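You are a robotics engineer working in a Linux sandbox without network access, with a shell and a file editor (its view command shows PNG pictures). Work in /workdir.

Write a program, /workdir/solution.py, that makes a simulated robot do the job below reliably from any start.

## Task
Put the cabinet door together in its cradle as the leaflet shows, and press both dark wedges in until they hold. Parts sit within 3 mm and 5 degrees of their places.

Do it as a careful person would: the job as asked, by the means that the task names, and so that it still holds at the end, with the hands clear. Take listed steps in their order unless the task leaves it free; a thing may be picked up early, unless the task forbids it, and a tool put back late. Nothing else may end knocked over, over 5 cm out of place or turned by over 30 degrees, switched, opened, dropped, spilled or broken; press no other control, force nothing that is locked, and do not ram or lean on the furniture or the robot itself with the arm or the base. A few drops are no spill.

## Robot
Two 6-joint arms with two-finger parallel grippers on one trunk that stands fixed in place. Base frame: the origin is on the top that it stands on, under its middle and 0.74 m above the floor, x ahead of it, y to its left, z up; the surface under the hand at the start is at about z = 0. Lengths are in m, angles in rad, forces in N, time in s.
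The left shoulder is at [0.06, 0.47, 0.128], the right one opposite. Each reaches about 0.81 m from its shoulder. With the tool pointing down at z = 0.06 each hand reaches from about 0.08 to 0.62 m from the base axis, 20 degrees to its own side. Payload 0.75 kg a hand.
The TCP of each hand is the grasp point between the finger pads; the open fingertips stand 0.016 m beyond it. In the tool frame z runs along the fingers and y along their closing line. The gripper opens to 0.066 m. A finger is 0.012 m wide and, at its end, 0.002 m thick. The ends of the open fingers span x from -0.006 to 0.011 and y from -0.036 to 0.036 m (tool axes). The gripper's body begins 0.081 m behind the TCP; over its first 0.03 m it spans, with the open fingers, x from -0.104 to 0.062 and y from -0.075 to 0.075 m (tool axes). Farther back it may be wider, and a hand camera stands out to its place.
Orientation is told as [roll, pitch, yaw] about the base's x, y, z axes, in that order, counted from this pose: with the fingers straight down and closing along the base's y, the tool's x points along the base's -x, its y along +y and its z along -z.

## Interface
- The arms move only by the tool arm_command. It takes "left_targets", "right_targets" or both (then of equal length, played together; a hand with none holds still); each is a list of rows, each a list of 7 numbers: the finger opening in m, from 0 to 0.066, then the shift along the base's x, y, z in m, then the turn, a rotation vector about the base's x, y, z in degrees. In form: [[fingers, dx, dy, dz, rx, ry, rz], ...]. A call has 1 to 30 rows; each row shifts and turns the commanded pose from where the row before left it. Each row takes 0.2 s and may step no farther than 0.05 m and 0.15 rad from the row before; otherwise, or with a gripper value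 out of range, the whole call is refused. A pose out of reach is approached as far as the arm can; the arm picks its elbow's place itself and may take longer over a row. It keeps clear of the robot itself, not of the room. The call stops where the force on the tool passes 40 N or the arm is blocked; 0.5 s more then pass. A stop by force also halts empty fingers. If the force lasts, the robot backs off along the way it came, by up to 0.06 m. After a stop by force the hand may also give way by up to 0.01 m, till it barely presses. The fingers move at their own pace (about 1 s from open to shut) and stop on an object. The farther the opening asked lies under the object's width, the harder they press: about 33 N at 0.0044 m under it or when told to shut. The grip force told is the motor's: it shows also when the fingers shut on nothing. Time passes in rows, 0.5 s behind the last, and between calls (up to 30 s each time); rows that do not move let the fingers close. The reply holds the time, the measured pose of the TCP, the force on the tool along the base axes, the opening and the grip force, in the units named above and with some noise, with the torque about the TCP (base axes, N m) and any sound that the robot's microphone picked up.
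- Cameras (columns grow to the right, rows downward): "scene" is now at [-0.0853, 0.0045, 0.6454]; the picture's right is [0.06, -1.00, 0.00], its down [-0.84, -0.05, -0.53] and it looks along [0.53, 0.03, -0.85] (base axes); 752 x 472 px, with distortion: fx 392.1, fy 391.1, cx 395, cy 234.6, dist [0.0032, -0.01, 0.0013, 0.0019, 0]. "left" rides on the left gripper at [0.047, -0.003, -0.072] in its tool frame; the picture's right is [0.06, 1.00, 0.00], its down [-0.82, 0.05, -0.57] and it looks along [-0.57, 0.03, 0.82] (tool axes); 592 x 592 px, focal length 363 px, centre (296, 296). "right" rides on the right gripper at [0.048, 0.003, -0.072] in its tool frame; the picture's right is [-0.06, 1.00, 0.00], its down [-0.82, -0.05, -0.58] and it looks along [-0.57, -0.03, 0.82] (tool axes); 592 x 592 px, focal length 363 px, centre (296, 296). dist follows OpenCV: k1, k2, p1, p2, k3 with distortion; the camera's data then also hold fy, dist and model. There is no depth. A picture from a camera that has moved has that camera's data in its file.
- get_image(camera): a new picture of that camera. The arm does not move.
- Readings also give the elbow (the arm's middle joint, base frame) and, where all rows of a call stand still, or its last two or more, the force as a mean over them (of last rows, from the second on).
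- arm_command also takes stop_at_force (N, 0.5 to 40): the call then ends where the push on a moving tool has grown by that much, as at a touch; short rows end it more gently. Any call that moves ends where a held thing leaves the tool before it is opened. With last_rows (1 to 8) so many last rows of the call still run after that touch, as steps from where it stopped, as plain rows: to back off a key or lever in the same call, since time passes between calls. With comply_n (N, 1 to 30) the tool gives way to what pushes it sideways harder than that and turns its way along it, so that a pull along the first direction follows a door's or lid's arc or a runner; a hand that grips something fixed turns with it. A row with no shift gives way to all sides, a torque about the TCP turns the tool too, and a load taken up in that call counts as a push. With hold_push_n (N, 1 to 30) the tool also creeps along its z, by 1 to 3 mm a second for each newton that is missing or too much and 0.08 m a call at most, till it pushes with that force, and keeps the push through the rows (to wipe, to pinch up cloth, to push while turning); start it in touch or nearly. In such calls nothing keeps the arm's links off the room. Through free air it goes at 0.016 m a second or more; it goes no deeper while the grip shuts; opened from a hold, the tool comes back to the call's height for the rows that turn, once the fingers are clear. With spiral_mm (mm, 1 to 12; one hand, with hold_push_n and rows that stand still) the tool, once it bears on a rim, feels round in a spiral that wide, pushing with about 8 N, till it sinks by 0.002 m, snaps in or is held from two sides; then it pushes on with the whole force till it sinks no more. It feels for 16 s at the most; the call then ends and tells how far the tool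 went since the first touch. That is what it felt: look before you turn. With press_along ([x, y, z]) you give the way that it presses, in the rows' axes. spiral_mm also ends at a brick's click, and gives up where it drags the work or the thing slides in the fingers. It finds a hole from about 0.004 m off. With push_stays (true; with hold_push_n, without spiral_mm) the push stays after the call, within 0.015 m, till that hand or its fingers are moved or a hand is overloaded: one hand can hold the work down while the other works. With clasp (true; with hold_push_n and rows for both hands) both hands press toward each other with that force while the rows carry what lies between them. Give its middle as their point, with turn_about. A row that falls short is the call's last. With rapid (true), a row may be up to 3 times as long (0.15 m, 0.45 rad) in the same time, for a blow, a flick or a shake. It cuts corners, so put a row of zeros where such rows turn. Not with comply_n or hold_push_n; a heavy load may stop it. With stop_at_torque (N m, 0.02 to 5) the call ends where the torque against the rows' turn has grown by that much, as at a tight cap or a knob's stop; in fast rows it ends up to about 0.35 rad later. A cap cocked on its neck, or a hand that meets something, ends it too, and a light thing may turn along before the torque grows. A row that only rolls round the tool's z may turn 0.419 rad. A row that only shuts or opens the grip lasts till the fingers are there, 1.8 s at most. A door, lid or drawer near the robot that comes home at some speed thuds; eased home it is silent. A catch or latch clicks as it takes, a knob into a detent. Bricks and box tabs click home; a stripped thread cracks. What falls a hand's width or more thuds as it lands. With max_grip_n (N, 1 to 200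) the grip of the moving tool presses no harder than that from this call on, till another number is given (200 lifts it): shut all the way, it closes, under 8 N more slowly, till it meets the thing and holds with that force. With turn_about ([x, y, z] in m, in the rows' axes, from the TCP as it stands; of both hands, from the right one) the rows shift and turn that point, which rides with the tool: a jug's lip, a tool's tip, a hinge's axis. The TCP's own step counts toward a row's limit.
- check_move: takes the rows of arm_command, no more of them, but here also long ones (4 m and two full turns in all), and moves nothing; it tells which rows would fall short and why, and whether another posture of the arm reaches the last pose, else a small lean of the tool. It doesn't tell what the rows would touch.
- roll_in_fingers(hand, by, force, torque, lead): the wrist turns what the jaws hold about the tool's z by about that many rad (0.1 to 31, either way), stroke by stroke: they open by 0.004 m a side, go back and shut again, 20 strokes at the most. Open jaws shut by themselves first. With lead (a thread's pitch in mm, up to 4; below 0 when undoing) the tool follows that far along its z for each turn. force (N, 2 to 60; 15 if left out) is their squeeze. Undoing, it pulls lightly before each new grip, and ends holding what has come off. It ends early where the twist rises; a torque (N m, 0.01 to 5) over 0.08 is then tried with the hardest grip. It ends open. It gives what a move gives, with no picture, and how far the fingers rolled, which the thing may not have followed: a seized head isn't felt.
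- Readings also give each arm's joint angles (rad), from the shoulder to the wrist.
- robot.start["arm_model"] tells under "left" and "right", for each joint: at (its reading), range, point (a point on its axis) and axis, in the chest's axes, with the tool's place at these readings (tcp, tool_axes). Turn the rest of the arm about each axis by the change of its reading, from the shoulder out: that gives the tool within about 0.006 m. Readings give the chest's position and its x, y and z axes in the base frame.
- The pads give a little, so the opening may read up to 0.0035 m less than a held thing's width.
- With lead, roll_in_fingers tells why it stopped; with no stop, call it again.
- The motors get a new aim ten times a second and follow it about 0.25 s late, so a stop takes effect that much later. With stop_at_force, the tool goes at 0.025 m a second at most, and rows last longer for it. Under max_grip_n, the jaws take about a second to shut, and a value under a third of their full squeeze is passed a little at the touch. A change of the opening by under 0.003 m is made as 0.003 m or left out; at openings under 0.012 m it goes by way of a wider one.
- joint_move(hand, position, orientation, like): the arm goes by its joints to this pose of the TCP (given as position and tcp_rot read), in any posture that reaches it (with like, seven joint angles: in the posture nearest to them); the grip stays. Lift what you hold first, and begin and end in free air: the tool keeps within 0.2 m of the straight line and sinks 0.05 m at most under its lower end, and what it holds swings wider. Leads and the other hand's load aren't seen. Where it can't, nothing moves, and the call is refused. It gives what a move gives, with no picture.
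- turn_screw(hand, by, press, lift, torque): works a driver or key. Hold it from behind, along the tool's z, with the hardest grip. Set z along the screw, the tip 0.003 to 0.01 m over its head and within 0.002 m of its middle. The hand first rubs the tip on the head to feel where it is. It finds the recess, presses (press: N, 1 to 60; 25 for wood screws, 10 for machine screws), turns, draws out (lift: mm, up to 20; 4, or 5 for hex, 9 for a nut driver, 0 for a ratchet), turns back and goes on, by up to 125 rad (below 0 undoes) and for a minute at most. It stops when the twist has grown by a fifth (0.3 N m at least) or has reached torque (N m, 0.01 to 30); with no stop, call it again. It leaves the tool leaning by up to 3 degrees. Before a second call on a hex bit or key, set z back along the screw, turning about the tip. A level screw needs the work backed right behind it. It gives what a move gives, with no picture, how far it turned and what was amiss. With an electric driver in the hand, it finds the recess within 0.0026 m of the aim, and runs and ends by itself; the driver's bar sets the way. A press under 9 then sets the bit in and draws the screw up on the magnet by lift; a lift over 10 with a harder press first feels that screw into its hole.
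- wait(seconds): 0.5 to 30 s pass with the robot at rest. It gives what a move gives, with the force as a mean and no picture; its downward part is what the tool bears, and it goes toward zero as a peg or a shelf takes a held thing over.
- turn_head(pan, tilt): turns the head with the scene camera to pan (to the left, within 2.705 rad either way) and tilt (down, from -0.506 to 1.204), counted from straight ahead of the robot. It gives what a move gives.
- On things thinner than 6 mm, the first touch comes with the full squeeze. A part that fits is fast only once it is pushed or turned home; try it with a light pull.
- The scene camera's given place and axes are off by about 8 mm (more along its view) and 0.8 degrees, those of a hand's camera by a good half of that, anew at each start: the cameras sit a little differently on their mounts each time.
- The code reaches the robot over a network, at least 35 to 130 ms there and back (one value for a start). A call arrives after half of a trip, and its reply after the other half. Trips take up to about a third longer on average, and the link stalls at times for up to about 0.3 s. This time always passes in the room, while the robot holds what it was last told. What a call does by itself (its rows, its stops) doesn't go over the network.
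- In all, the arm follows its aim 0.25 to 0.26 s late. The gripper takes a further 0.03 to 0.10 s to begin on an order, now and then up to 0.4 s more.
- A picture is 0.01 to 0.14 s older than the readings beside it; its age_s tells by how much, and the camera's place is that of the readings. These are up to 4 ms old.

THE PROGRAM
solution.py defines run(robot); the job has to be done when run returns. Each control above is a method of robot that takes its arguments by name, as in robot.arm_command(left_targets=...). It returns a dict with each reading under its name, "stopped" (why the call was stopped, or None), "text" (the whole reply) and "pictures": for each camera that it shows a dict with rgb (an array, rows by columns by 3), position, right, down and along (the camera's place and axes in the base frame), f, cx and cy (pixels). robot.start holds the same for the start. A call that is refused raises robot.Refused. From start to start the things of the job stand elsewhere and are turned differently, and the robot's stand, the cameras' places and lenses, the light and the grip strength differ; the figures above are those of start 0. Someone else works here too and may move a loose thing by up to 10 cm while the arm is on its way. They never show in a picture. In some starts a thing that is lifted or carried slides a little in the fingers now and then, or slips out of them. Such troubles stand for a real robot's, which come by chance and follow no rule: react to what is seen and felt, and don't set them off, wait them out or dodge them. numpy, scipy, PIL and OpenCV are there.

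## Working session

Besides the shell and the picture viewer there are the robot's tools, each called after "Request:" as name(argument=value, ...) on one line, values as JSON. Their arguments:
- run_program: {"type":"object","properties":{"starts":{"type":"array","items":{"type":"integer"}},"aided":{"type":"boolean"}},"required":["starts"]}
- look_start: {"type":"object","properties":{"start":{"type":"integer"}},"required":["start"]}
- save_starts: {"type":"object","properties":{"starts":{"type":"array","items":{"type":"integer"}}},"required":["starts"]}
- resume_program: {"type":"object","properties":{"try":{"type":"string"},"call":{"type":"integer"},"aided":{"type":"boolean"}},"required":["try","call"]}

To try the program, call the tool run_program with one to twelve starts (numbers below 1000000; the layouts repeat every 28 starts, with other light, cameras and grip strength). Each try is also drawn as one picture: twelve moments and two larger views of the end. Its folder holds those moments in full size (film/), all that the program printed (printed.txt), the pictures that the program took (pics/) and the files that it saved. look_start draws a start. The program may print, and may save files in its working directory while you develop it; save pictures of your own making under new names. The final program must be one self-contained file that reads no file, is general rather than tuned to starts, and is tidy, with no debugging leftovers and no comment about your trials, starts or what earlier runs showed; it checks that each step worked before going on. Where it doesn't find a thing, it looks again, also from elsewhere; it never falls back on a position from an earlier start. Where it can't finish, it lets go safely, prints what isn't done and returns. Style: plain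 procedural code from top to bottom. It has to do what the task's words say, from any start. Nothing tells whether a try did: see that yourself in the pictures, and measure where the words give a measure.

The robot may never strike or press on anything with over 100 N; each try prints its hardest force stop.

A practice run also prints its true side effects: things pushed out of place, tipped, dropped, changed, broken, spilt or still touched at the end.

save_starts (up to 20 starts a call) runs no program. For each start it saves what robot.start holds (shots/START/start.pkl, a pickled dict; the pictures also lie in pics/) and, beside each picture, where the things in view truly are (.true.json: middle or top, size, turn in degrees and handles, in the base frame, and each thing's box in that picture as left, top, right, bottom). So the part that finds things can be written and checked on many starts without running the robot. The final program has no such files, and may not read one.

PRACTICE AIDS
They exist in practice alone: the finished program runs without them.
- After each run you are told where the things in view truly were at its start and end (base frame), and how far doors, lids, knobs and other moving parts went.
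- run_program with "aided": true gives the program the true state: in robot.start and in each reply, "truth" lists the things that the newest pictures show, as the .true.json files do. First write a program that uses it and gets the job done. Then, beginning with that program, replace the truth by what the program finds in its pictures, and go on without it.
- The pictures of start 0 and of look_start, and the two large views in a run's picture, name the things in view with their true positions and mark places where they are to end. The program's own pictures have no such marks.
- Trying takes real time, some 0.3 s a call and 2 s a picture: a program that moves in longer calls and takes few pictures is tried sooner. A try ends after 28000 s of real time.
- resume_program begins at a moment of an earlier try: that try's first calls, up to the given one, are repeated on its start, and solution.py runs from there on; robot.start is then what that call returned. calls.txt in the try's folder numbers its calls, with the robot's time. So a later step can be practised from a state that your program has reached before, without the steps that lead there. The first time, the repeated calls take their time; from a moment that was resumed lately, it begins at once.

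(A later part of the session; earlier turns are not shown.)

```bash
cd /workdir; cat src/e_plan.py; sed -n 1,200p src/f_move.py
```

```text
# ---------------------------------------------------------------- room to move

# Balls that cover the arm, as x, y, z and radius in millimetres in each link's frame.
FINGER_BALLS = np.array([
    (3, 1, 15, 1.5), (7, 1, 15, 1.5), (0, 2.5, 8, 2.5), (9, 2.5, 8, 2.5), (-2, 4, 0, 3.7), (10, 4, 0, 3.7),
    (-5, 6, -10, 5.5), (12, 6, -10, 5.5), (-9, 8.5, -22, 7.5), (14, 8.5, -22, 7.5), (-13, 11, -35, 10),
    (16, 11, -35, 10), (-14, 14, -50, 13), (15, 14, -50, 13), (-10, 15, -66, 13), (10, 15, -66, 13)]) / 1000
PALM_BALLS = np.array(
    [(x, y, -88, 16) for x in (-10, 10) for y in (-64, -42, -20, 0, 20, 42, 64)]
    + [(51, 0, -82, 15), (32, 0, -85, 9), (-8, 0, -118, 32), (-60, 0, -125, 24), (-85, 2, -120, 30),
       (-108, 2, -112, 28)]) / 1000
LINK_BALLS = {1: np.array([(0, 0, z, 28) for z in (120, 165, 210, 255)] + [(20, 0, 300, 45)]) / 1000,
              2: np.array([(0, 0, z, r) for z, r in ((0, 52), (50, 50), (95, 40), (135, 28), (170, 28),
                                                     (205, 38), (245, 38))]) / 1000,
              4: np.array([(0, 0, 0, 42), (0, 0, 40, 32)]) / 1000}
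LEVERS = np.array([0.6, 0.6, 0.5, 0.25, 0.3, 0.15])
PARKED = np.array([0.0, -0.6, 1.6, 0.0, 1.9, 0.0])
ROOM = 0.022


def hand_balls(opening):
    finger = FINGER_BALLS + [0, opening / 2, 0, 0]
    return np.vstack([finger, finger * [1, -1, 1, 1], PALM_BALLS])


def gaps_to(bodies, centres, radii):
    """For each row of balls, their least distance from the bodies; at most about ROOM."""
    points, sizes = centres.reshape(-1, 3), np.broadcast_to(radii, centres.shape[:-1]).ravel()
    gaps = np.full(len(points), ROOM + 0.01)
    for shape, frame in bodies:
        local = (points - frame[:3, 3]) @ frame[:3, :3]
        near = np.nonzero(np.maximum(shape["low"] - local, local - shape["high"]).max(1) - sizes < gaps)[0]
        if len(near):
            local = local[near]
            outside = np.maximum(shape["boxes"][:, 0] - local[:, None], local[:, None] - shape["boxes"][:, 1])
            to_box = np.linalg.norm(np.maximum(outside, 0), axis=2) + np.minimum(outside.max(2), 0)
            planes = shape["planes"]
            to_planes = (np.tensordot(local, planes[..., :3], (1, 2)) + planes[..., 3]).max(2)
            gaps[near] = np.minimum(gaps[near], np.maximum(to_box, to_planes).min(1) - sizes[near])
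    return gaps.reshape(centres.shape[:-1]).min(-1)


def placed_balls(axes, origin, balls):
    return balls[:, :3] @ np.swapaxes(axes, -1, -2) + origin[..., None, :]


def room_for(arm, joints, bodies, opening, load=None, floor=0.0):
    """The least clearance of the arm and its load, from the bodies and from itself, in each posture."""
    axes, origins = links(arm["hand"], np.reshape(joints, (-1, 6)), arm["errors"])
    own = hand_balls(opening) if load is None else np.vstack([hand_balls(opening), load])
    hand = placed_balls(axes[5], origins[5], own)
    limbs = np.concatenate([placed_balls(axes[k], origins[k], balls) for k, balls in LINK_BALLS.items()], 1)
    sizes = np.vstack(list(LINK_BALLS.values()))[:, 3]
    outer, outer_sizes = np.concatenate([hand, limbs[:, 5:]], 1), np.r_[own[:, 3], sizes[5:]]
    trunk = POLE + [(SHAPES["head"], pose())]
    inner = np.linalg.norm(hand[:, :, None] - limbs[:, None, :-2], axis=3) - own[:, 3, None] - sizes[:-2]
    return np.min([gaps_to(bodies + trunk, outer, outer_sizes), gaps_to(bodies, limbs[:, :5], sizes[:5]),
                   gaps_to([base_of(arm)], outer, outer_sizes + 0.012),
                   (outer[..., 2] - outer_sizes).min(1) - floor, inner.min((1, 2)) + 0.015], 0)


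def load_balls(shape, grip):
    points = apply(grip, np.vstack([shape["skin"][:70], shape["points"][::len(shape["points"]) // 40 + 1]]))
    return np.c_[points, np.full(len(points), 0.002)]


def route(start, goal, room, rng):
    """Postures that lead from start to goal with room to spare, or None. room(postures) tells the clearance."""
    ends = np.array([start, goal])
    at_ends = np.minimum(room(ends), ROOM) - 0.002

    def passable(one, two):
        path = np.linspace(one, two, 2 + int(np.abs(two - one) @ LEVERS / 0.025))
        need = np.minimum((at_ends + 0.08 * np.abs(path[:, None] - ends) @ LEVERS).min(1), ROOM)
        return all((room(path[part]) >= need[part]).all() for part in (np.s_[2::5], np.s_[:]) if len(path[part]))

    trees, path = [[(start, None)], [(goal, None)]], [start, goal] if passable(start, goal) else None
    for attempt in range(900):
        if path:
            break
        grown, other = trees[attempt % 2], trees[1 - attempt % 2]
        aim = rng.uniform(np.maximum(ends.min(0) - 0.9, LOWEST), np.minimum(ends.max(0) + 0.9, HIGHEST))
        if attempt % 6 < 2:
            aim = grown[rng.integers(len(grown))][0] - rng.uniform(0, 0.4, 6) * [0, 1, 1, 0, 0, 0]
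        parent = min(grown, key=lambda node: length((node[0] - aim) * LEVERS))
        stride = min(1.0, rng.uniform(0.04, 0.3) / (length((aim - parent[0]) * LEVERS) + 1e-9))
        node = (np.clip(parent[0] + stride * (aim - parent[0]), LOWEST, HIGHEST), parent)
        if not passable(parent[0], node[0]):
            continue
        grown.append(node)
        twin = min(other, key=lambda near: length((near[0] - node[0]) * LEVERS))
        if passable(node[0], twin[0]):
            path = []
            for branch in (twin, node) if attempt % 2 else (node, twin):
                path.reverse()
                while branch:
                    path.append(branch[0])
                    branch = branch[1]
    if not path:
        return None
    short, at = [], 0
    while at < len(path) - 1:
        at = next(k for k in range(len(path) - 1, at, -1) if k == at + 1 or passable(path[at], path[k]))
        short.append(path[at])
    return short


def strain(joints):
    """A cost for postures near a stretched or folded elbow, a straight wrist or a joint's end."""
    return (4 * np.maximum(np.abs(joints[..., 2] - 1.6) - 0.85, 0) + 4 * np.maximum(0.45 - np.abs(joints[..., 4]), 0)
            + 2 * np.maximum(0.25 - np.minimum(joints - LOWEST, HIGHEST - joints), 0).sum(-1)
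            + 0.05 * np.abs(joints[..., 3]))


def reachable(arm, tools):
    """For chains of tool poses (chains, poses, 4, 4): which of them the arm can follow, its joints, their strain."""
    joints = postures(arm["hand"], tools, arm["errors"])
    smooth = (np.abs(np.diff(joints, axis=2)) < 0.9).all((2, 3)) & np.isfinite(joints).all((2, 3))
    smooth &= ((np.abs(joints[..., 4]) > 0.15) & (joints[..., 2] > 0.5)).all(2)
    way, chain = np.nonzero(smooth)
    return chain, joints[way, chain], strain(joints[way, chain]).max(1, initial=0)


# ---------------------------------------------------------------- grasps

PINCH = np.array([0.003, 0.0, 0.008])       # the middle of the pads, in the tool's frame
BACK_OFF = 0.045

# Per kind: the axis that the fingers close along, the width there, and the places to pinch, in millimetres.
PINCHES = {
    "rail": [(0, 20, [(0, y, z) for y in (-12, 0, 12) for z in range(-48, 49, 16)]),
             (1, 45, [(x, 0, z) for x in (-4, 0, 4) for z in range(-48, 49, 16)]),
             (1, 27, [(x, 0, z) for x in (-1.5, 1.5) for z in (-76, 76)])],
    "panel": [(0, 16, [(0, y, z) for y in (-20, -10, 0, 10, 20) for z in range(-28, 29, 14)])],
    "upper stile": [(0, 20, [(0, y, z) for y in (-24, -12, 0, 12, 24) for z in (-12, 0, 8, 14, 18)]),
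                    (2, 45, [(x, y, 0) for x in (-3, 0, 3) for y in (-24, 0, 24)])],
    "wedge": [(0, 7.4, [(0, y, z) for y in (-6, -3, 0, 3, 6) for z in (-14, 0, 8, 14, 17, 19)]),
              (1, 9.5, [(x, 0, z) for x in (-6.5, 0, 6.5) for z in (-12, 2, 14)])],
}
OFF_CENTRE = {"rail": 6, "panel": 15, "upper stile": 30, "wedge": 6}        # cost for each metre
HALF_TURNS = [pose(), turn(z=np.pi), turn(y=np.pi), turn(x=np.pi)]
SYMMETRIES = {"rail": HALF_TURNS, "middle rail": HALF_TURNS, "end rail": HALF_TURNS[::2], "panel": HALF_TURNS,
              "upper stile": HALF_TURNS[:2], "wedge": HALF_TURNS[:2]}


def make_grasps(kind):
    """Tool poses in the part's frame that hold it, with their widths and a cost for an unsure hold."""
    tools, widths, costs = [], [], []
    shape = SHAPES[kind]
    for axis, width, pinches in PINCHES[kind]:
        closing, first = np.eye(3)[axis], np.eye(3)[(axis + 1) % 3]
        for pinch in np.array(pinches) / 1000:
            for angle in np.radians(np.arange(0, 360, 7.5 if kind == "wedge" else 15)):
                along = rotation(closing * angle) @ first
                shallow = max(0.0, 0.008 - np.delete(shape["high"] - np.abs(pinch), axis).min())
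                for line in (closing, -closing):
                    axes = np.array([np.cross(line, along), line, along]).T
                    tools.append(pose(axes, pinch - axes @ PINCH))
                    widths.append(width / 1000)
                    costs.append(length(pinch[:2] if kind == "upper stile" else pinch)
                                 * OFF_CENTRE[kind] + 100 * shallow + (width == 27))
    tools, widths, costs = np.array(tools), np.array(widths), np.array(costs)
    clear = np.zeros(len(tools), bool)
    for width in np.unique(widths):
        balls, these = hand_balls(width + 0.01), tools[widths == width]
        clear[widths == width] = gaps_to([(shape, pose())], placed_balls(these[:, :3, :3], these[:, :3, 3], balls),
                                         balls[:, 3]) > 0.0032
    return tools[clear], widths[clear], costs[clear]


GRASPS = {kind: make_grasps(kind) for kind in PINCHES}
GRASPS["end rail"] = GRASPS["middle rail"] = GRASPS["rail"]


def hands_apart(tools, width, tool, other_width):
    """Clearance between hands at these poses and one more hand, as each comes in or backs off."""
    balls = hand_balls(min(OPEN, width + 0.016))
    gaps = []
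    for back, other_back, opening in ((0, 0, other_width), (0.02, 0, other_width), (BACK_OFF, 0, other_width),
                                      (0, 0, other_width + 0.012), (0, 0.02, other_width + 0.012)):
        moved = tools @ shift(z=-back)
        gaps.append(gaps_to(hand_bodies(tool @ shift(z=-other_back), opening),
                            placed_balls(moved[:, :3, :3], moved[:, :3, 3], balls), balls[:, 3]))
    return np.min(gaps, 0)


# ---------------------------------------------------------------- moving

# A joint starts to move only once its aim leads it by this much, beyond what its load asks for.
FRICTION = np.array([0.0048, 0.0105, 0.0075, 0.003, 0.0025, 0.005])
JERK = np.array([0.001, 0.0015, 0.003, 0.002, 0.002, 0.003])        # how far from its goal it then stops
GIVE = np.array([0.0035, 0.0035, 0.0028, 0.018, 0.012, 0.03])       # radians for each N m


def bodies_of(job, *without):
    """Shapes and poses of the things, but for the named ones."""
    return [(SHAPES[thing["kind"]], thing["pose"]) for name, thing in job["things"].items()
            if name not in without and thing["state"] != "lost"]


def tool_of(arm):
    return tool_pose(arm["hand"], arm["joints"], arm["errors"])


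def holder_of(job, name):
    return next((arm for arm in job["arms"].values() if arm["held"] == name), None)


def call(job, control, **arguments):
    """Calls the robot and keeps its readings. Raises RuntimeError on a stop or if a held part is gone."""
    reply = getattr(job["robot"], control)(**arguments)
    job["snaps"] += "snap" in str(reply.get("heard"))
    for hand, arm in job["arms"].items():
        read_arm(arm, reply)
        if reply["stopped"] and (arguments.get("hand") == hand or hand + "_targets" in arguments):
            arm["aim"] = arm["joints"].copy()
    for arm in job["arms"].values():
        if arm["held"]:
            thing = job["things"][arm["held"]]
            thing["pose"] = tool_of(arm) @ arm["grip"]
            if arm["width"] < 0.003:
                arm["held"] = None
                thing.update(state="lost", tumbled=True)
                raise RuntimeError(f"the {thing['kind']} slipped out of the hand")
    if reply["stopped"]:
        raise RuntimeError(f"a move was stopped: {reply['stopped']}")
    return reply


def read_arm(arm, reply):
    """Keeps the joint readings, made finer by the reading of the tool's place."""
    hand = arm["hand"]
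    joints = np.delete(reply[hand + "_joint angles"], 2)
    axes, origins = links(hand, joints, NO_ERRORS)
    slopes = joint_slopes(hand, axes, origins, origins[5])[:3]
    miss = reply[hand + "_position"] - origins[5]
    arm["joints"] = joints + slopes.T @ np.linalg.solve(slopes @ slopes.T + 0.01 * np.eye(3), miss)
    arm["width"] = reply[hand + "_width"]
    arm["force"] = np.array(reply[hand + "_contact_force"])


def send(job, arm, aims):
    """Leads the arm through these joint aims, a row for each."""
    for first in range(0, len(aims), 30):
        rows = []
        for aim in aims[first:first + 30]:
            step = difference(tool_pose(arm["hand"], aim, NO_ERRORS), tool_pose(arm["hand"], arm["aim"], NO_ERRORS))
            parts = 1 + int(max(length(step[:3]) / 0.045, length(step[3:]) / 0.14))
            rows += [[arm["opening"], *(step[:3] / parts).tolist(), *np.degrees(step[3:] / parts).tolist()]] * parts
            arm["aim"] = aim
        for start in range(0, len(rows), 30):
            call(job, "arm_command", **{arm["hand"] + "_targets": rows[start:start + 30]})


def set_fingers(job, arm, opening):
    opening = float(np.clip(opening, 0, OPEN))
    if opening != arm["opening"]:
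        arm["opening"] = opening
        send(job, arm, [arm["aim"]])


def sag(arm, joints):
    """The lead that the joints need to bear the arm's own weight."""
    axes, origins = links(arm["hand"], joints, NO_ERRORS)
    lifts = joint_slopes(arm["hand"], axes, origins, origins[5] - 0.1 * axes[5][:, 2])[2]
    return lifts * [0, 0.038, 0.028, 0.085, 0.07, 0]


def swing(job, arm, goal, splits=0):
    """One straight move in joint space; in halves or by rows if the robot refuses it."""
    start, aim = arm["joints"], goal + sag(arm, goal)
    tool = tool_pose(arm["hand"], aim, NO_ERRORS)
    axes = tool[:3, :3] @ TOOL_DOWN
    angles = np.arctan2([axes[2, 1], -axes[2, 0], axes[1, 0]], [axes[2, 2], length(axes[:2, 0]), axes[0, 0]])
    try:
        before, arm["aim"] = arm["aim"], aim
        call(job, "joint_move", hand=arm["hand"], position=tool[:3, 3].tolist(), orientation=angles.tolist(),
             like=np.insert(aim, 2, 0).tolist())
    except job["robot"].Refused:
        arm["aim"] = before
        if splits < 2:
            swing(job, arm, (start + goal) / 2, splits + 1)
            return swing(job, arm, goal, splits + 1)
        send(job, arm, np.linspace(before, aim, 2 + int(np.abs(aim - before).max() / 0.06))[1:])
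    if np.abs(difference(tool, tool_pose(arm["hand"], arm["joints"], NO_ERRORS))).max() > 0.1:
        raise RuntimeError(f"the {arm['hand']} arm did not get to its posture")
    seen = aim - arm["joints"] - FRICTION * np.sign(goal - start) - sag(arm, goal)
    arm["lead"] = sag(arm, goal) + np.clip(0.4 * seen, -0.004, 0.004) * (np.abs(goal - start) > 0.04)


def obstacles_for(job, arm, *without):
    return bodies_of(job, arm["held"], *without) + arm_bodies(job["arms"][OTHER[arm["hand"]]])


def load_of(job, arm):
    return load_balls(SHAPES[job["things"][arm["held"]]["kind"]], arm["grip"]) if arm["held"] else None


def way_out(arm, joints, room):
    """Postures that begin with these and take the hand straight back or up, out of a tight place."""
    tool = tool_pose(arm["hand"], joints, arm["errors"])
    best, most = joints[None], room(joints)[0]
    least = most - 0.002
    for way in (np.array([0, 0, 1]), -tool[:3, 2]):
        tools = np.array([shift(*way * 0.01 * k) @ tool for k in range(13)])
        path = postures(arm["hand"], tools, arm["errors"])[int(joints[4] < 0)]
        for count in range(2, len(path) + 1):
            if most > ROOM or not (np.abs(path[count - 1] - path[count - 2]) < 0.25).all():
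                break
            here = room(path[count - 1])[0]
            if here < least:
                break
            if here > most + 0.002:
                best, most = path[:count], here
    return best


def travel(job, arm, goal):
    """Takes the arm and what it holds to a posture, round everything that is known."""
    if np.abs(goal - arm["joints"]).max() < 0.04:
        return
    bodies, load = obstacles_for(job, arm), load_of(job, arm)

    def room(joints):
        return room_for(arm, joints, bodies, arm["width"], load, job["floor"])

    leaving, coming = way_out(arm, arm["joints"], room), way_out(arm, goal, room)[::-1]
    path = route(leaving[-1], coming[0], room, job["rng"])
    if path is None:
        raise RuntimeError(f"no free way for the {arm['hand']} arm")
    lead_along(job, arm, leaving[1:])
    for corner in path:
        for stage in np.linspace(arm["joints"], corner, 2 + int(np.abs(corner - arm["joints"]) @ LEVERS / 1.1))[1:]:
            swing(job, arm, stage)
    if np.abs(arm["joints"] - coming[0]).max() > 0.15:
        raise RuntimeError(f"the {arm['hand']} arm did not get to its posture")
    lead_along(job, arm, coming[1:], free=True)


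def park(job, arm):
    travel(job, arm, PARKED)


def lead_along(job, arm, path, free=False):
    """Leads the joints through these postures, making up for their friction and sag. In free air it learns the sag."""
    if not len(path):
        return
    before = arm["joints"]
    lead = np.clip(arm["aim"] - before, arm["lead"] - FRICTION - 0.005, arm["lead"] + FRICTION + 0.005)
    aims = []
    for joints, step in zip(path, np.diff(np.vstack([before, path]), axis=0)):
        way = np.sign(step) * (np.abs(step) * min(len(path), 3) > 0.001)
        wanted = arm["lead"] + FRICTION * way
        lead = np.where(way * (wanted - lead) > 0, wanted, lead)
        aims.append(joints + lead)
    send(job, arm, aims)
    arm["lead"] = arm["lead"] + sag(arm, path[-1]) - sag(arm, before)
    if free and np.abs(path[-1] - arm["joints"]).max() < 0.012:
        seen = arm["aim"] - arm["joints"] - FRICTION * way
        arm["lead"] = arm["lead"] + 0.35 * (seen - arm["lead"]) * (way * (arm["joints"] - before) > 0.003)


def follow(job, arm, tools, free=False):
    """Leads the tool through these poses, which lie close to one another."""
    path = postures(arm["hand"], np.array(tools), arm["errors"])[int(arm["joints"][4] < 0)]
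    if not (np.abs(np.diff(np.vstack([arm["joints"], path]), axis=0)) < 0.4).all():
        raise RuntimeError(f"the {arm['hand']} arm can't follow a straight line here")
    lead_along(job, arm, path, free)


def steer(job, arm, goal, free=False):
    """Leads the tool along a straight line."""
    start = tool_of(arm)
    change = difference(goal, start)
    count = 1 + int(max(length(change[:3]), 0.2 * length(change[3:])) / 0.01)
    follow(job, arm, [nudged(start, change * k / count) for k in range(1, count + 1)], free)


def edge_toward(job, arm, goal, points, weights, free):
    """A short move with only those joints whose help outweighs their jerk. Gives False if there are none.

    The weights tell how much a miss of the tool's given points counts, along the base's axes.
    """
    tool = tool_of(arm)
    axes, origins = links(arm["hand"], arm["joints"], arm["errors"])
    scale = np.array(weights) / np.sqrt(len(points))
```

```bash
cd /workdir; sed -n 200,400p src/f_move.py; cat src/g_find.py
```

```text
    scale = np.array(weights) / np.sqrt(len(points))
    slopes = [joint_slopes(arm["hand"], axes, origins, point) for point in apply(tool, points)]
    slopes = np.vstack([scale[:, None] * slope[:3] for slope in slopes] + [0.06 * slopes[0][3:]])
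    miss = np.r_[(scale * (apply(goal, points) - apply(tool, points))).ravel(), 0.06 * difference(goal, tool)[3:]]
    best, least = None, miss @ miss
    for chosen in (np.arange(1, 64)[:, None] >> np.arange(6) & 1):
        used = slopes * chosen
        step = np.linalg.solve(used.T @ used + 1e-5 * np.eye(6), used.T @ miss)
        left = ((miss - used @ step) ** 2).sum() + ((used * JERK) ** 2).sum()
        if left < least:
            best, least = step, left
    if best is not None:
        lead_along(job, arm, arm["joints"] + np.outer([0.5, 1], best), free)
    return best is not None


def settle(job, arm, goal, points=(PINCH,), weights=(1, 1, 1), tries=5):
    """Brings the tool's given points as near to their goal as the joints allow. Gives the miss that is left."""
    if length(difference(goal, tool_of(arm)) * [1, 1, 1, 0.2, 0.2, 0.2]) > 0.008:
        steer(job, arm, goal, free=True)
    for _ in range(tries):
        if not edge_toward(job, arm, goal, points, weights, True):
            break
    return np.linalg.norm((apply(goal, points) - apply(tool_of(arm), points)) * weights, axis=1).max()


def press(job, arm, point, force):
    """Lets the tool's given point bear with this force on what it touches."""
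    axes, origins = links(arm["hand"], arm["joints"], arm["errors"])
    torques = force @ joint_slopes(arm["hand"], axes, origins, apply(tool_of(arm), point))[:3]
    aim = arm["joints"] + arm["lead"] + GIVE * torques + FRICTION * np.clip(torques / 0.5, -1, 1) * 0.8
    send(job, arm, np.linspace(arm["aim"], aim, 2 + int(np.abs(aim - arm["aim"]).max() / 0.015))[1:])


# ---------------------------------------------------------------- looking

def snap(job, camera):
    """A picture whose camera pose is fitted to the cradle and racks; this also calibrates the camera or arm."""
    view = view_of(job["robot"].get_image(camera=camera)["pictures"][camera])
    view["robot"] = POLE + [body for arm in job["arms"].values() for body in arm_bodies(arm)]
    arm = job["arms"].get(camera)
    jitter = spread_of(0.0004, 0.0012)
    if arm:
        view["pose"], slope = camera_model(arm, arm["joints"])
        doubt, wide = slope @ arm["doubt"] @ slope.T + 2 * jitter, spread_of(0.008, 0.04)
    else:
        view["pose"], doubt = job["scene"] or (view["pose"], spread_of(0.008, 0.015))
        wide = spread_of(0.008, 0.015)
    colour = table_colour(view, bodies_of(job))
    if colour is not None and len(job["table"][camera]) < 7:
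        job["table"][camera].append(colour)
    usual = np.median(job["table"][camera] or job["table"]["scene"], 0)
    view["table"] = usual if colour is None else usual - usual.mean() + colour.mean()
    fixed = [(SHAPES[thing["kind"]], thing["pose"]) for thing in job["things"].values() if thing["state"] == "fixed"]
    if not fixed:
        return view
    others = bodies_of(job, *JIG)
    found = fit_camera(view, fixed, others, view["pose"], doubt, job["rng"])
    for _ in range(3):
        if found["support"] < 0.55 and found["count"] > 60 and (not arm or len(arm["sightings"]) < 6):
            again = fit_camera(view, fixed, others, view["pose"], wide, job["rng"])
            found = again if again["support"] > found["support"] else found
    if found["support"] >= 0.55 and found["count"] > 30:
        view.update(pose=found["pose"], fitted=True)
        if not arm:
            job["scene"] = view["pose"], 2 * jitter
        elif found["count"] > 60:
            trust = np.linalg.inv(np.linalg.inv(found["weight"] / 4 + np.eye(6)) + jitter)
            arm["sightings"].append((arm["joints"], view["pose"], trust))
            calibrate(arm)
    return view


def pictures(job, *cameras):
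    call(job, "wait", seconds=0.5)
    return [snap(job, camera) for camera in cameras]


def singly(job, *cameras):
    """Pictures as groups of one, to be fitted one after another."""
    return [[view] for view in pictures(job, *cameras)]


def viewpoint(job, arm, points, distance, liking, without=(), keep_off=()):
    """The posture from which the hand's camera best shows the points; liking(view, joints) adds to the choice."""
    rng, middle = job["rng"], points.mean(0)
    count = 1500
    rise, heading = rng.uniform(0.15, 1.45, count), rng.uniform(-np.pi, np.pi, count)
    axes = about(2, heading) @ about(1, np.pi / 2 + rise) @ about(2, rng.uniform(-np.pi, np.pi, count))
    cameras = np.tile(np.eye(4), (count, 1, 1))
    cameras[:, :3, 3] = middle - axes[..., 2] * rng.uniform(*distance, (count, 1))
    cameras[:, :3, :3] = axes @ about(0, -rng.uniform(0.0, 0.4, count))
    _, joints, cost = reachable(arm, (cameras @ inverse(arm["mount"]))[:, None])
    joints = joints[:, 0]
    cost = 0.2 * cost + 0.08 * np.abs(joints - arm["joints"]) @ LEVERS
    kept = np.nonzero(cost < np.quantile(np.r_[cost, 9], 0.7))[0][:300]
    if len(kept):
        bodies = obstacles_for(job, arm) + list(keep_off)
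        kept = kept[room_for(arm, joints[kept], bodies, arm["width"], None, job["floor"]) > ROOM + 0.005][:100]
    best, most = None, -np.inf
    for index in kept:
        view = {**arm["lens"], "pose": camera_model(arm, joints[index])[0],
                "robot": POLE + arm_bodies(arm, joints[index])[:2] + arm_bodies(job["arms"][OTHER[arm["hand"]]])}
        shown = showing(view, points, bodies_of(job, *without)).mean()
        worth = shown + liking(view, joints[index]) - cost[index] if shown > 0.2 else -np.inf
        if worth > most:
            best, most = joints[index], worth
    return best


def look_at(job, arm, points, distance, liking, without=(), keep_off=()):
    """Takes the free hand to a good viewpoint and gives its picture in a list, or an empty list."""
    set_fingers(job, arm, OPEN)
    joints = viewpoint(job, arm, points, distance, liking, without, keep_off)
    if joints is None:
        return []
    travel(job, arm, joints)
    return pictures(job, arm["hand"])


def skin_of(thing):
    return apply(thing["pose"], SHAPES[thing["kind"]]["skin"][:40])


def refit(job, name, groups, doubt):
    """Fits a thing to one group of views after another, about where it should be; the last counts most.

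    Gives 1, and keeps the new pose, if some group bears it out; else -1 if one speaks against it; else 0.
    """
    thing = job["things"][name]
    shape, others = SHAPES[thing["kind"]], bodies_of(job, name)
    verdict = 0
    for views in filter(None, groups):
        best = None
        for scale in (1, 3, 3, 6, 10):
            found = fit_body(views, shape, others, thing["pose"], doubt * scale ** 2, job["rng"])
            if scale > 1:
                found = fit_body(views, shape, others, found["pose"], doubt, job["rng"])
            if not best or found["support"] + found["worth"] > best["support"] + best["worth"] + 0.02 * scale:
                best = found
            if best["count"] < 8 or (scale > 1 and best["support"] > 0.7):
                break
        if best["support"] > 0.5:
            thing["pose"], verdict = best["pose"], 1
            doubt = np.linalg.inv(np.linalg.inv(doubt) + best["weight"] / 4) + spread_of(0.0012, 0.006)
        elif not verdict and best["support"] < 0.35 and best["count"] > 20:
            verdict = -1
    arm = holder_of(job, name)
    if arm:
        arm["grip"] = inverse(tool_of(arm)) @ thing["pose"]
    return verdict


def measure_held(job, arm, *groups):
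    """Finds how the part lies in the hand. It can slide between the pads and turn about their line."""
    tool, thing, grip = tool_of(arm), job["things"][arm["held"]], arm["grip"]
    for angle in (0, 0.5, -0.5, 1, -1, 1.5, -1.5):
        thing["pose"] = tool @ shift(*PINCH) @ turn(y=angle) @ shift(*-PINCH) @ grip
        carry = carried_to(apply(tool, PINCH), thing["pose"][:3, 3])
        doubt = carry @ own_spread(tool, np.array([0.003, 0.0015, 0.003]), np.array([0.015, 0.04, 0.015])) @ carry.T
        if refit(job, arm["held"], groups, doubt) >= (1 if angle else 0):
            return
    arm["grip"], thing["pose"] = grip, tool @ grip
    raise RuntimeError(f"the {thing['kind']} can't be made out in the hand")

# ---------------------------------------------------------------- finding the work

ABOVE_ALL, ABOVE_PARTS = 0.27, 0.12         # how high the hands keep while things are not yet found
LOOSE = {"leaflet": "leaflet", "upper stile": "upper stile", "rail 1": "rail", "rail 2": "rail", "rail 3": "rail"}


def lens_of(view):
    return {key: view[key] for key in ("focus", "centre", "size")}


def begin(robot):
    job = {"robot": robot, "rng": np.random.default_rng(0), "things": {}, "arms": {}, "floor": ABOVE_ALL,
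           "snaps": 0, "scene": None, "table": {camera: [] for camera in ("scene", *HANDS)},
           "scene lens": lens_of(view_of(robot.start["pictures"]["scene"]))}
    for hand in HANDS:
        view = view_of(robot.start["pictures"][hand])
        arm = {"hand": hand, "errors": NO_ERRORS, "doubt": np.diag(ERROR_SPREAD ** 2), "sightings": [],
               "opening": OPEN, "held": None, "lens": lens_of(view), "failed": []}
        read_arm(arm, robot.start)
        arm["mount"] = inverse(tool_of(arm)) @ view["pose"]
        arm["lead"] = sag(arm, arm["joints"])
        arm["aim"] = arm["joints"] + arm["lead"]
        job["arms"][hand] = arm
    return job


def jig_things(frame):
    """The cradle at this pose, with its racks and what stands in them."""
    things = {name: {"kind": name, "pose": frame @ shift(*offset), "state": "fixed"} for name, offset in JIG.items()}
    for name, (rack, offset) in STOCK.items():
        things[name] = {"kind": name.split()[0], "pose": things[rack]["pose"] @ shift(*offset), "state": "loose"}
    return things


def find_jig(job):
    """Takes the arms out of the way and finds the cradle and its racks with the scene camera."""
    for arm in job["arms"].values():
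        bend = max(0.9 - arm["joints"][2], 0)
        if arm["joints"][1] > PARKED[1]:
            swing(job, arm, arm["joints"] + [0, -0.3 - 0.55 * bend, bend, 0, -0.45 * bend, 0])
    for arm in job["arms"].values():
        park(job, arm)
    for pan, tilt in ((0, 1.0), (0.1, 0.92), (-0.1, 1.08), (0, 0.96)):
        call(job, "turn_head", pan=pan, tilt=tilt)
        view, = pictures(job, "scene")
        fits = []
        for kind in ("cradle", "racks"):
            for frame, _ in likely_poses([view], SHAPES[kind], [], True, 3, job["rng"]):
                bodies = bodies_of({"things": jig_things(frame)})
                camera = view["pose"]
                for doubt in (spread_of(0.012, 0.025), spread_of(0.004, 0.008)):
                    found = fit_camera(view, bodies[:len(JIG)], bodies[len(JIG):], camera, doubt, job["rng"])
                    camera = found["pose"]
                for _ in range(4 if found["support"] > 0.6 else 0):
                    doubt = np.linalg.inv(found["weight"] / 20 + np.linalg.inv(spread_of(0.01, 0.02)))
                    found = fit_camera(view, bodies[:len(JIG)], bodies[len(JIG):], found["pose"], doubt, job["rng"])
                fits.append((found["support"] * (found["count"] > 150), inverse(frame) @ found["pose"]))
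        support, camera = max(fits, key=lambda fit: fit[0], default=(0, None))
        if support > 0.6:
            told = view["pose"] @ inverse(camera)
            job["jig"] = pose(about(2, np.arctan2(told[1, 0], told[0, 0])), (told[0, 3], told[1, 3], 0))
            job["scene"] = job["jig"] @ camera, spread_of(0.001, 0.002)
            job["things"] = jig_things(job["jig"])
            job["things"].update({name: {"kind": kind, "state": "lost"} for name, kind in LOOSE.items()})
            for thing in job["things"].values():
                thing.update(misses=0, moves=0, pushes=0, puts=0, fast=False, tumbled=False)
            return True
    raise RuntimeError("the cradle can't be found")


def jig_points(job):
    """Points on the tops of the cradle and the racks."""
    tops = []
    for name in JIG:
        points = skin_of(job["things"][name])[:10]
        tops.append(np.c_[points[:, :2], np.full(10, SHAPES[name]["high"][2] + 0.001)])
    return np.vstack(tops)


def survey(job):
    """Calibrates each arm from a number of viewpoints, then finds the loose things in those pictures."""
    views = pictures(job, "scene")
    for arm in job["arms"].values():
        def news(view, joints):
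            slope = camera_model(arm, joints)[1]
            unsure = np.linalg.solve(spread_of(0.001, 0.003), slope @ arm["doubt"] @ slope.T)
            return 0.08 * np.linalg.slogdet(np.eye(6) + unsure)[1]

        for attempt in range(14):
            if len(arm["sightings"]) < 6 or attempt < 2:
                views += look_at(job, arm, jig_points(job), (0.36, 0.55), news)
        park(job, arm)
        if len(arm["sightings"]) < 6:
            raise RuntimeError(f"the {arm['hand']} hand's camera doesn't make out the cradle")
    search(job, [view for view in views if view.get("fitted")])
    return True


def in_slot(thing):
    """Whether the part stands in the slot that it was meant for."""
    if "seat" not in thing:
        return False
    change = difference(inverse(thing["seat"]) @ thing["pose"], pose())
    return length(change[:2]) < 0.006 and change[2] < FITS[thing["kind"]]["rims"][0] - 0.002 and length(change[3:]) < 0.25


def recall(job, name, views):
    """Looks for a lost thing in the slot that it was meant for and where it last stood. Gives True if it is there."""
    thing = job["things"][name]
    shape, others = SHAPES[thing["kind"]], bodies_of(job, name)
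    guesses = [thing["pose"]] if "pose" in thing else []
    if "seat" in thing and any(np.allclose(seat, thing["seat"]) for seat in seats_for(job, thing["kind"])):
        guesses = [thing["seat"] @ shift(z=height) for height in (0, *FITS[thing["kind"]]["rims"])] + guesses
    for guess in guesses:
        chosen = clearest([view for view in views if view.get("fitted")], (shape, guess), others, 3)
        found = {"pose": guess, "support": 0}
        for doubt in (spread_of(0.004, 0.03), spread_of(0.001, 0.01)) if chosen else ():
            found = fit_body(chosen, shape, others, found["pose"], doubt, job["rng"])
        if found["support"] > 0.6:
            thing["pose"] = found["pose"]
            thing["state"] = "placed" if in_slot(thing) else "loose"
            return True
    return False


def search(job, views):
    """Looks round, from more and more places, until all lost things are found."""
    rng = job["rng"]
    spots = np.c_[rng.uniform(TABLE_AREA[0] + 0.1, TABLE_AREA[1] - 0.08, (60, 2)), np.full(60, 0.01)]
    for attempt in range(14):
        hint = None
        for name, thing in job["things"].items():
            if thing["state"] != "lost" or recall(job, name, views):
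                continue
            kind = LOOSE.get(name, thing["kind"])
            shape, card = SHAPES[kind], kind == "leaflet"
            found = find(views, shape, bodies_of(job), rng, card)
            if not found or found["score"] < (0.35 if card else 0.75) or found["support"] < (0.3 if card else 0.55):
                hint = found and apply(found["pose"], shape["skin"][:40])
                break
            thing.update(kind=kind, pose=found["pose"], state="loose", misses=0)
            thing["tumbled"] |= found["pose"][2, 2] < 0.9
        else:
            job["floor"] = 0.0
            return
        job["floor"] = ABOVE_ALL if card else ABOVE_PARTS
        if hint is None or attempt % 3 == 2:
            seen = sum(showing(view, spots, bodies_of(job)) for view in views) + rng.random(len(spots))
            hint = spots[seen.argmin()] + rng.normal(size=(30, 3)) * [0.05, 0.05, 0]
        arm = job["arms"]["left" if hint[:, 1].mean() + rng.normal() * 0.1 > 0 else "right"]
        views = views + look_at(job, arm, hint, (0.22, 0.45), new_angle(views, hint.mean(0)))
        park(job, arm)
    raise RuntimeError(f"the {thing['kind']} can't be found")


def new_angle(views, point):
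    """A liking for viewpoints from which the point has not been seen yet."""
    ways = np.array([unit(view["pose"][:3, 3] - point) for view in views])
    return lambda view, joints: min(np.linalg.norm(ways - unit(view["pose"][:3, 3] - point), axis=1).min(), 0.8)


def lose(job, name):
    job["things"][name]["state"] = "lost"
    raise RuntimeError(f"the {job['things'][name]['kind']} is not where it was")


def check_loose(job):
    """Sees with the scene camera whether the things still are where they were. If not, finds them and gives True."""
    for arm in job["arms"].values():
        park(job, arm)
    view, = pictures(job, "scene")
    for name, thing in job["things"].items():
        if thing["state"] in ("loose", "placed") and thing["kind"] != "wedge":
            points = apply(thing["pose"], SHAPES[thing["kind"]]["skin"])
            points = points[showing(view, points, bodies_of(job, name))]
            bare = off_colour(view, colours_at(view, project(view, points)[0]), TABLE) <= 0
            if len(points) > 30 and bare.mean() > 0.3:
                thing["state"] = "lost"
    lost = [thing for thing in job["things"].values() if thing["state"] == "lost"]
    if lost:
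        search(job, [view] + look_round(job, lost[0]))
    return bool(lost)


def look_round(job, thing):
    """A picture from each hand of the place round a lost thing."""
    job["floor"] = ABOVE_ALL if thing["kind"] == "leaflet" else ABOVE_PARTS
    around = thing["pose"][:3, 3] * [1, 1, 0] + job["rng"].normal(size=(40, 3)) * [0.08, 0.08, 0]
    if thing["kind"] == "wedge":
        around[::2] = skin_of(thing)[::2]
    views = []
    for arm in job["arms"].values():
        views += look_at(job, arm, around, (0.25, 0.45), lambda view, joints: 0)
        park(job, arm)
    return views
```

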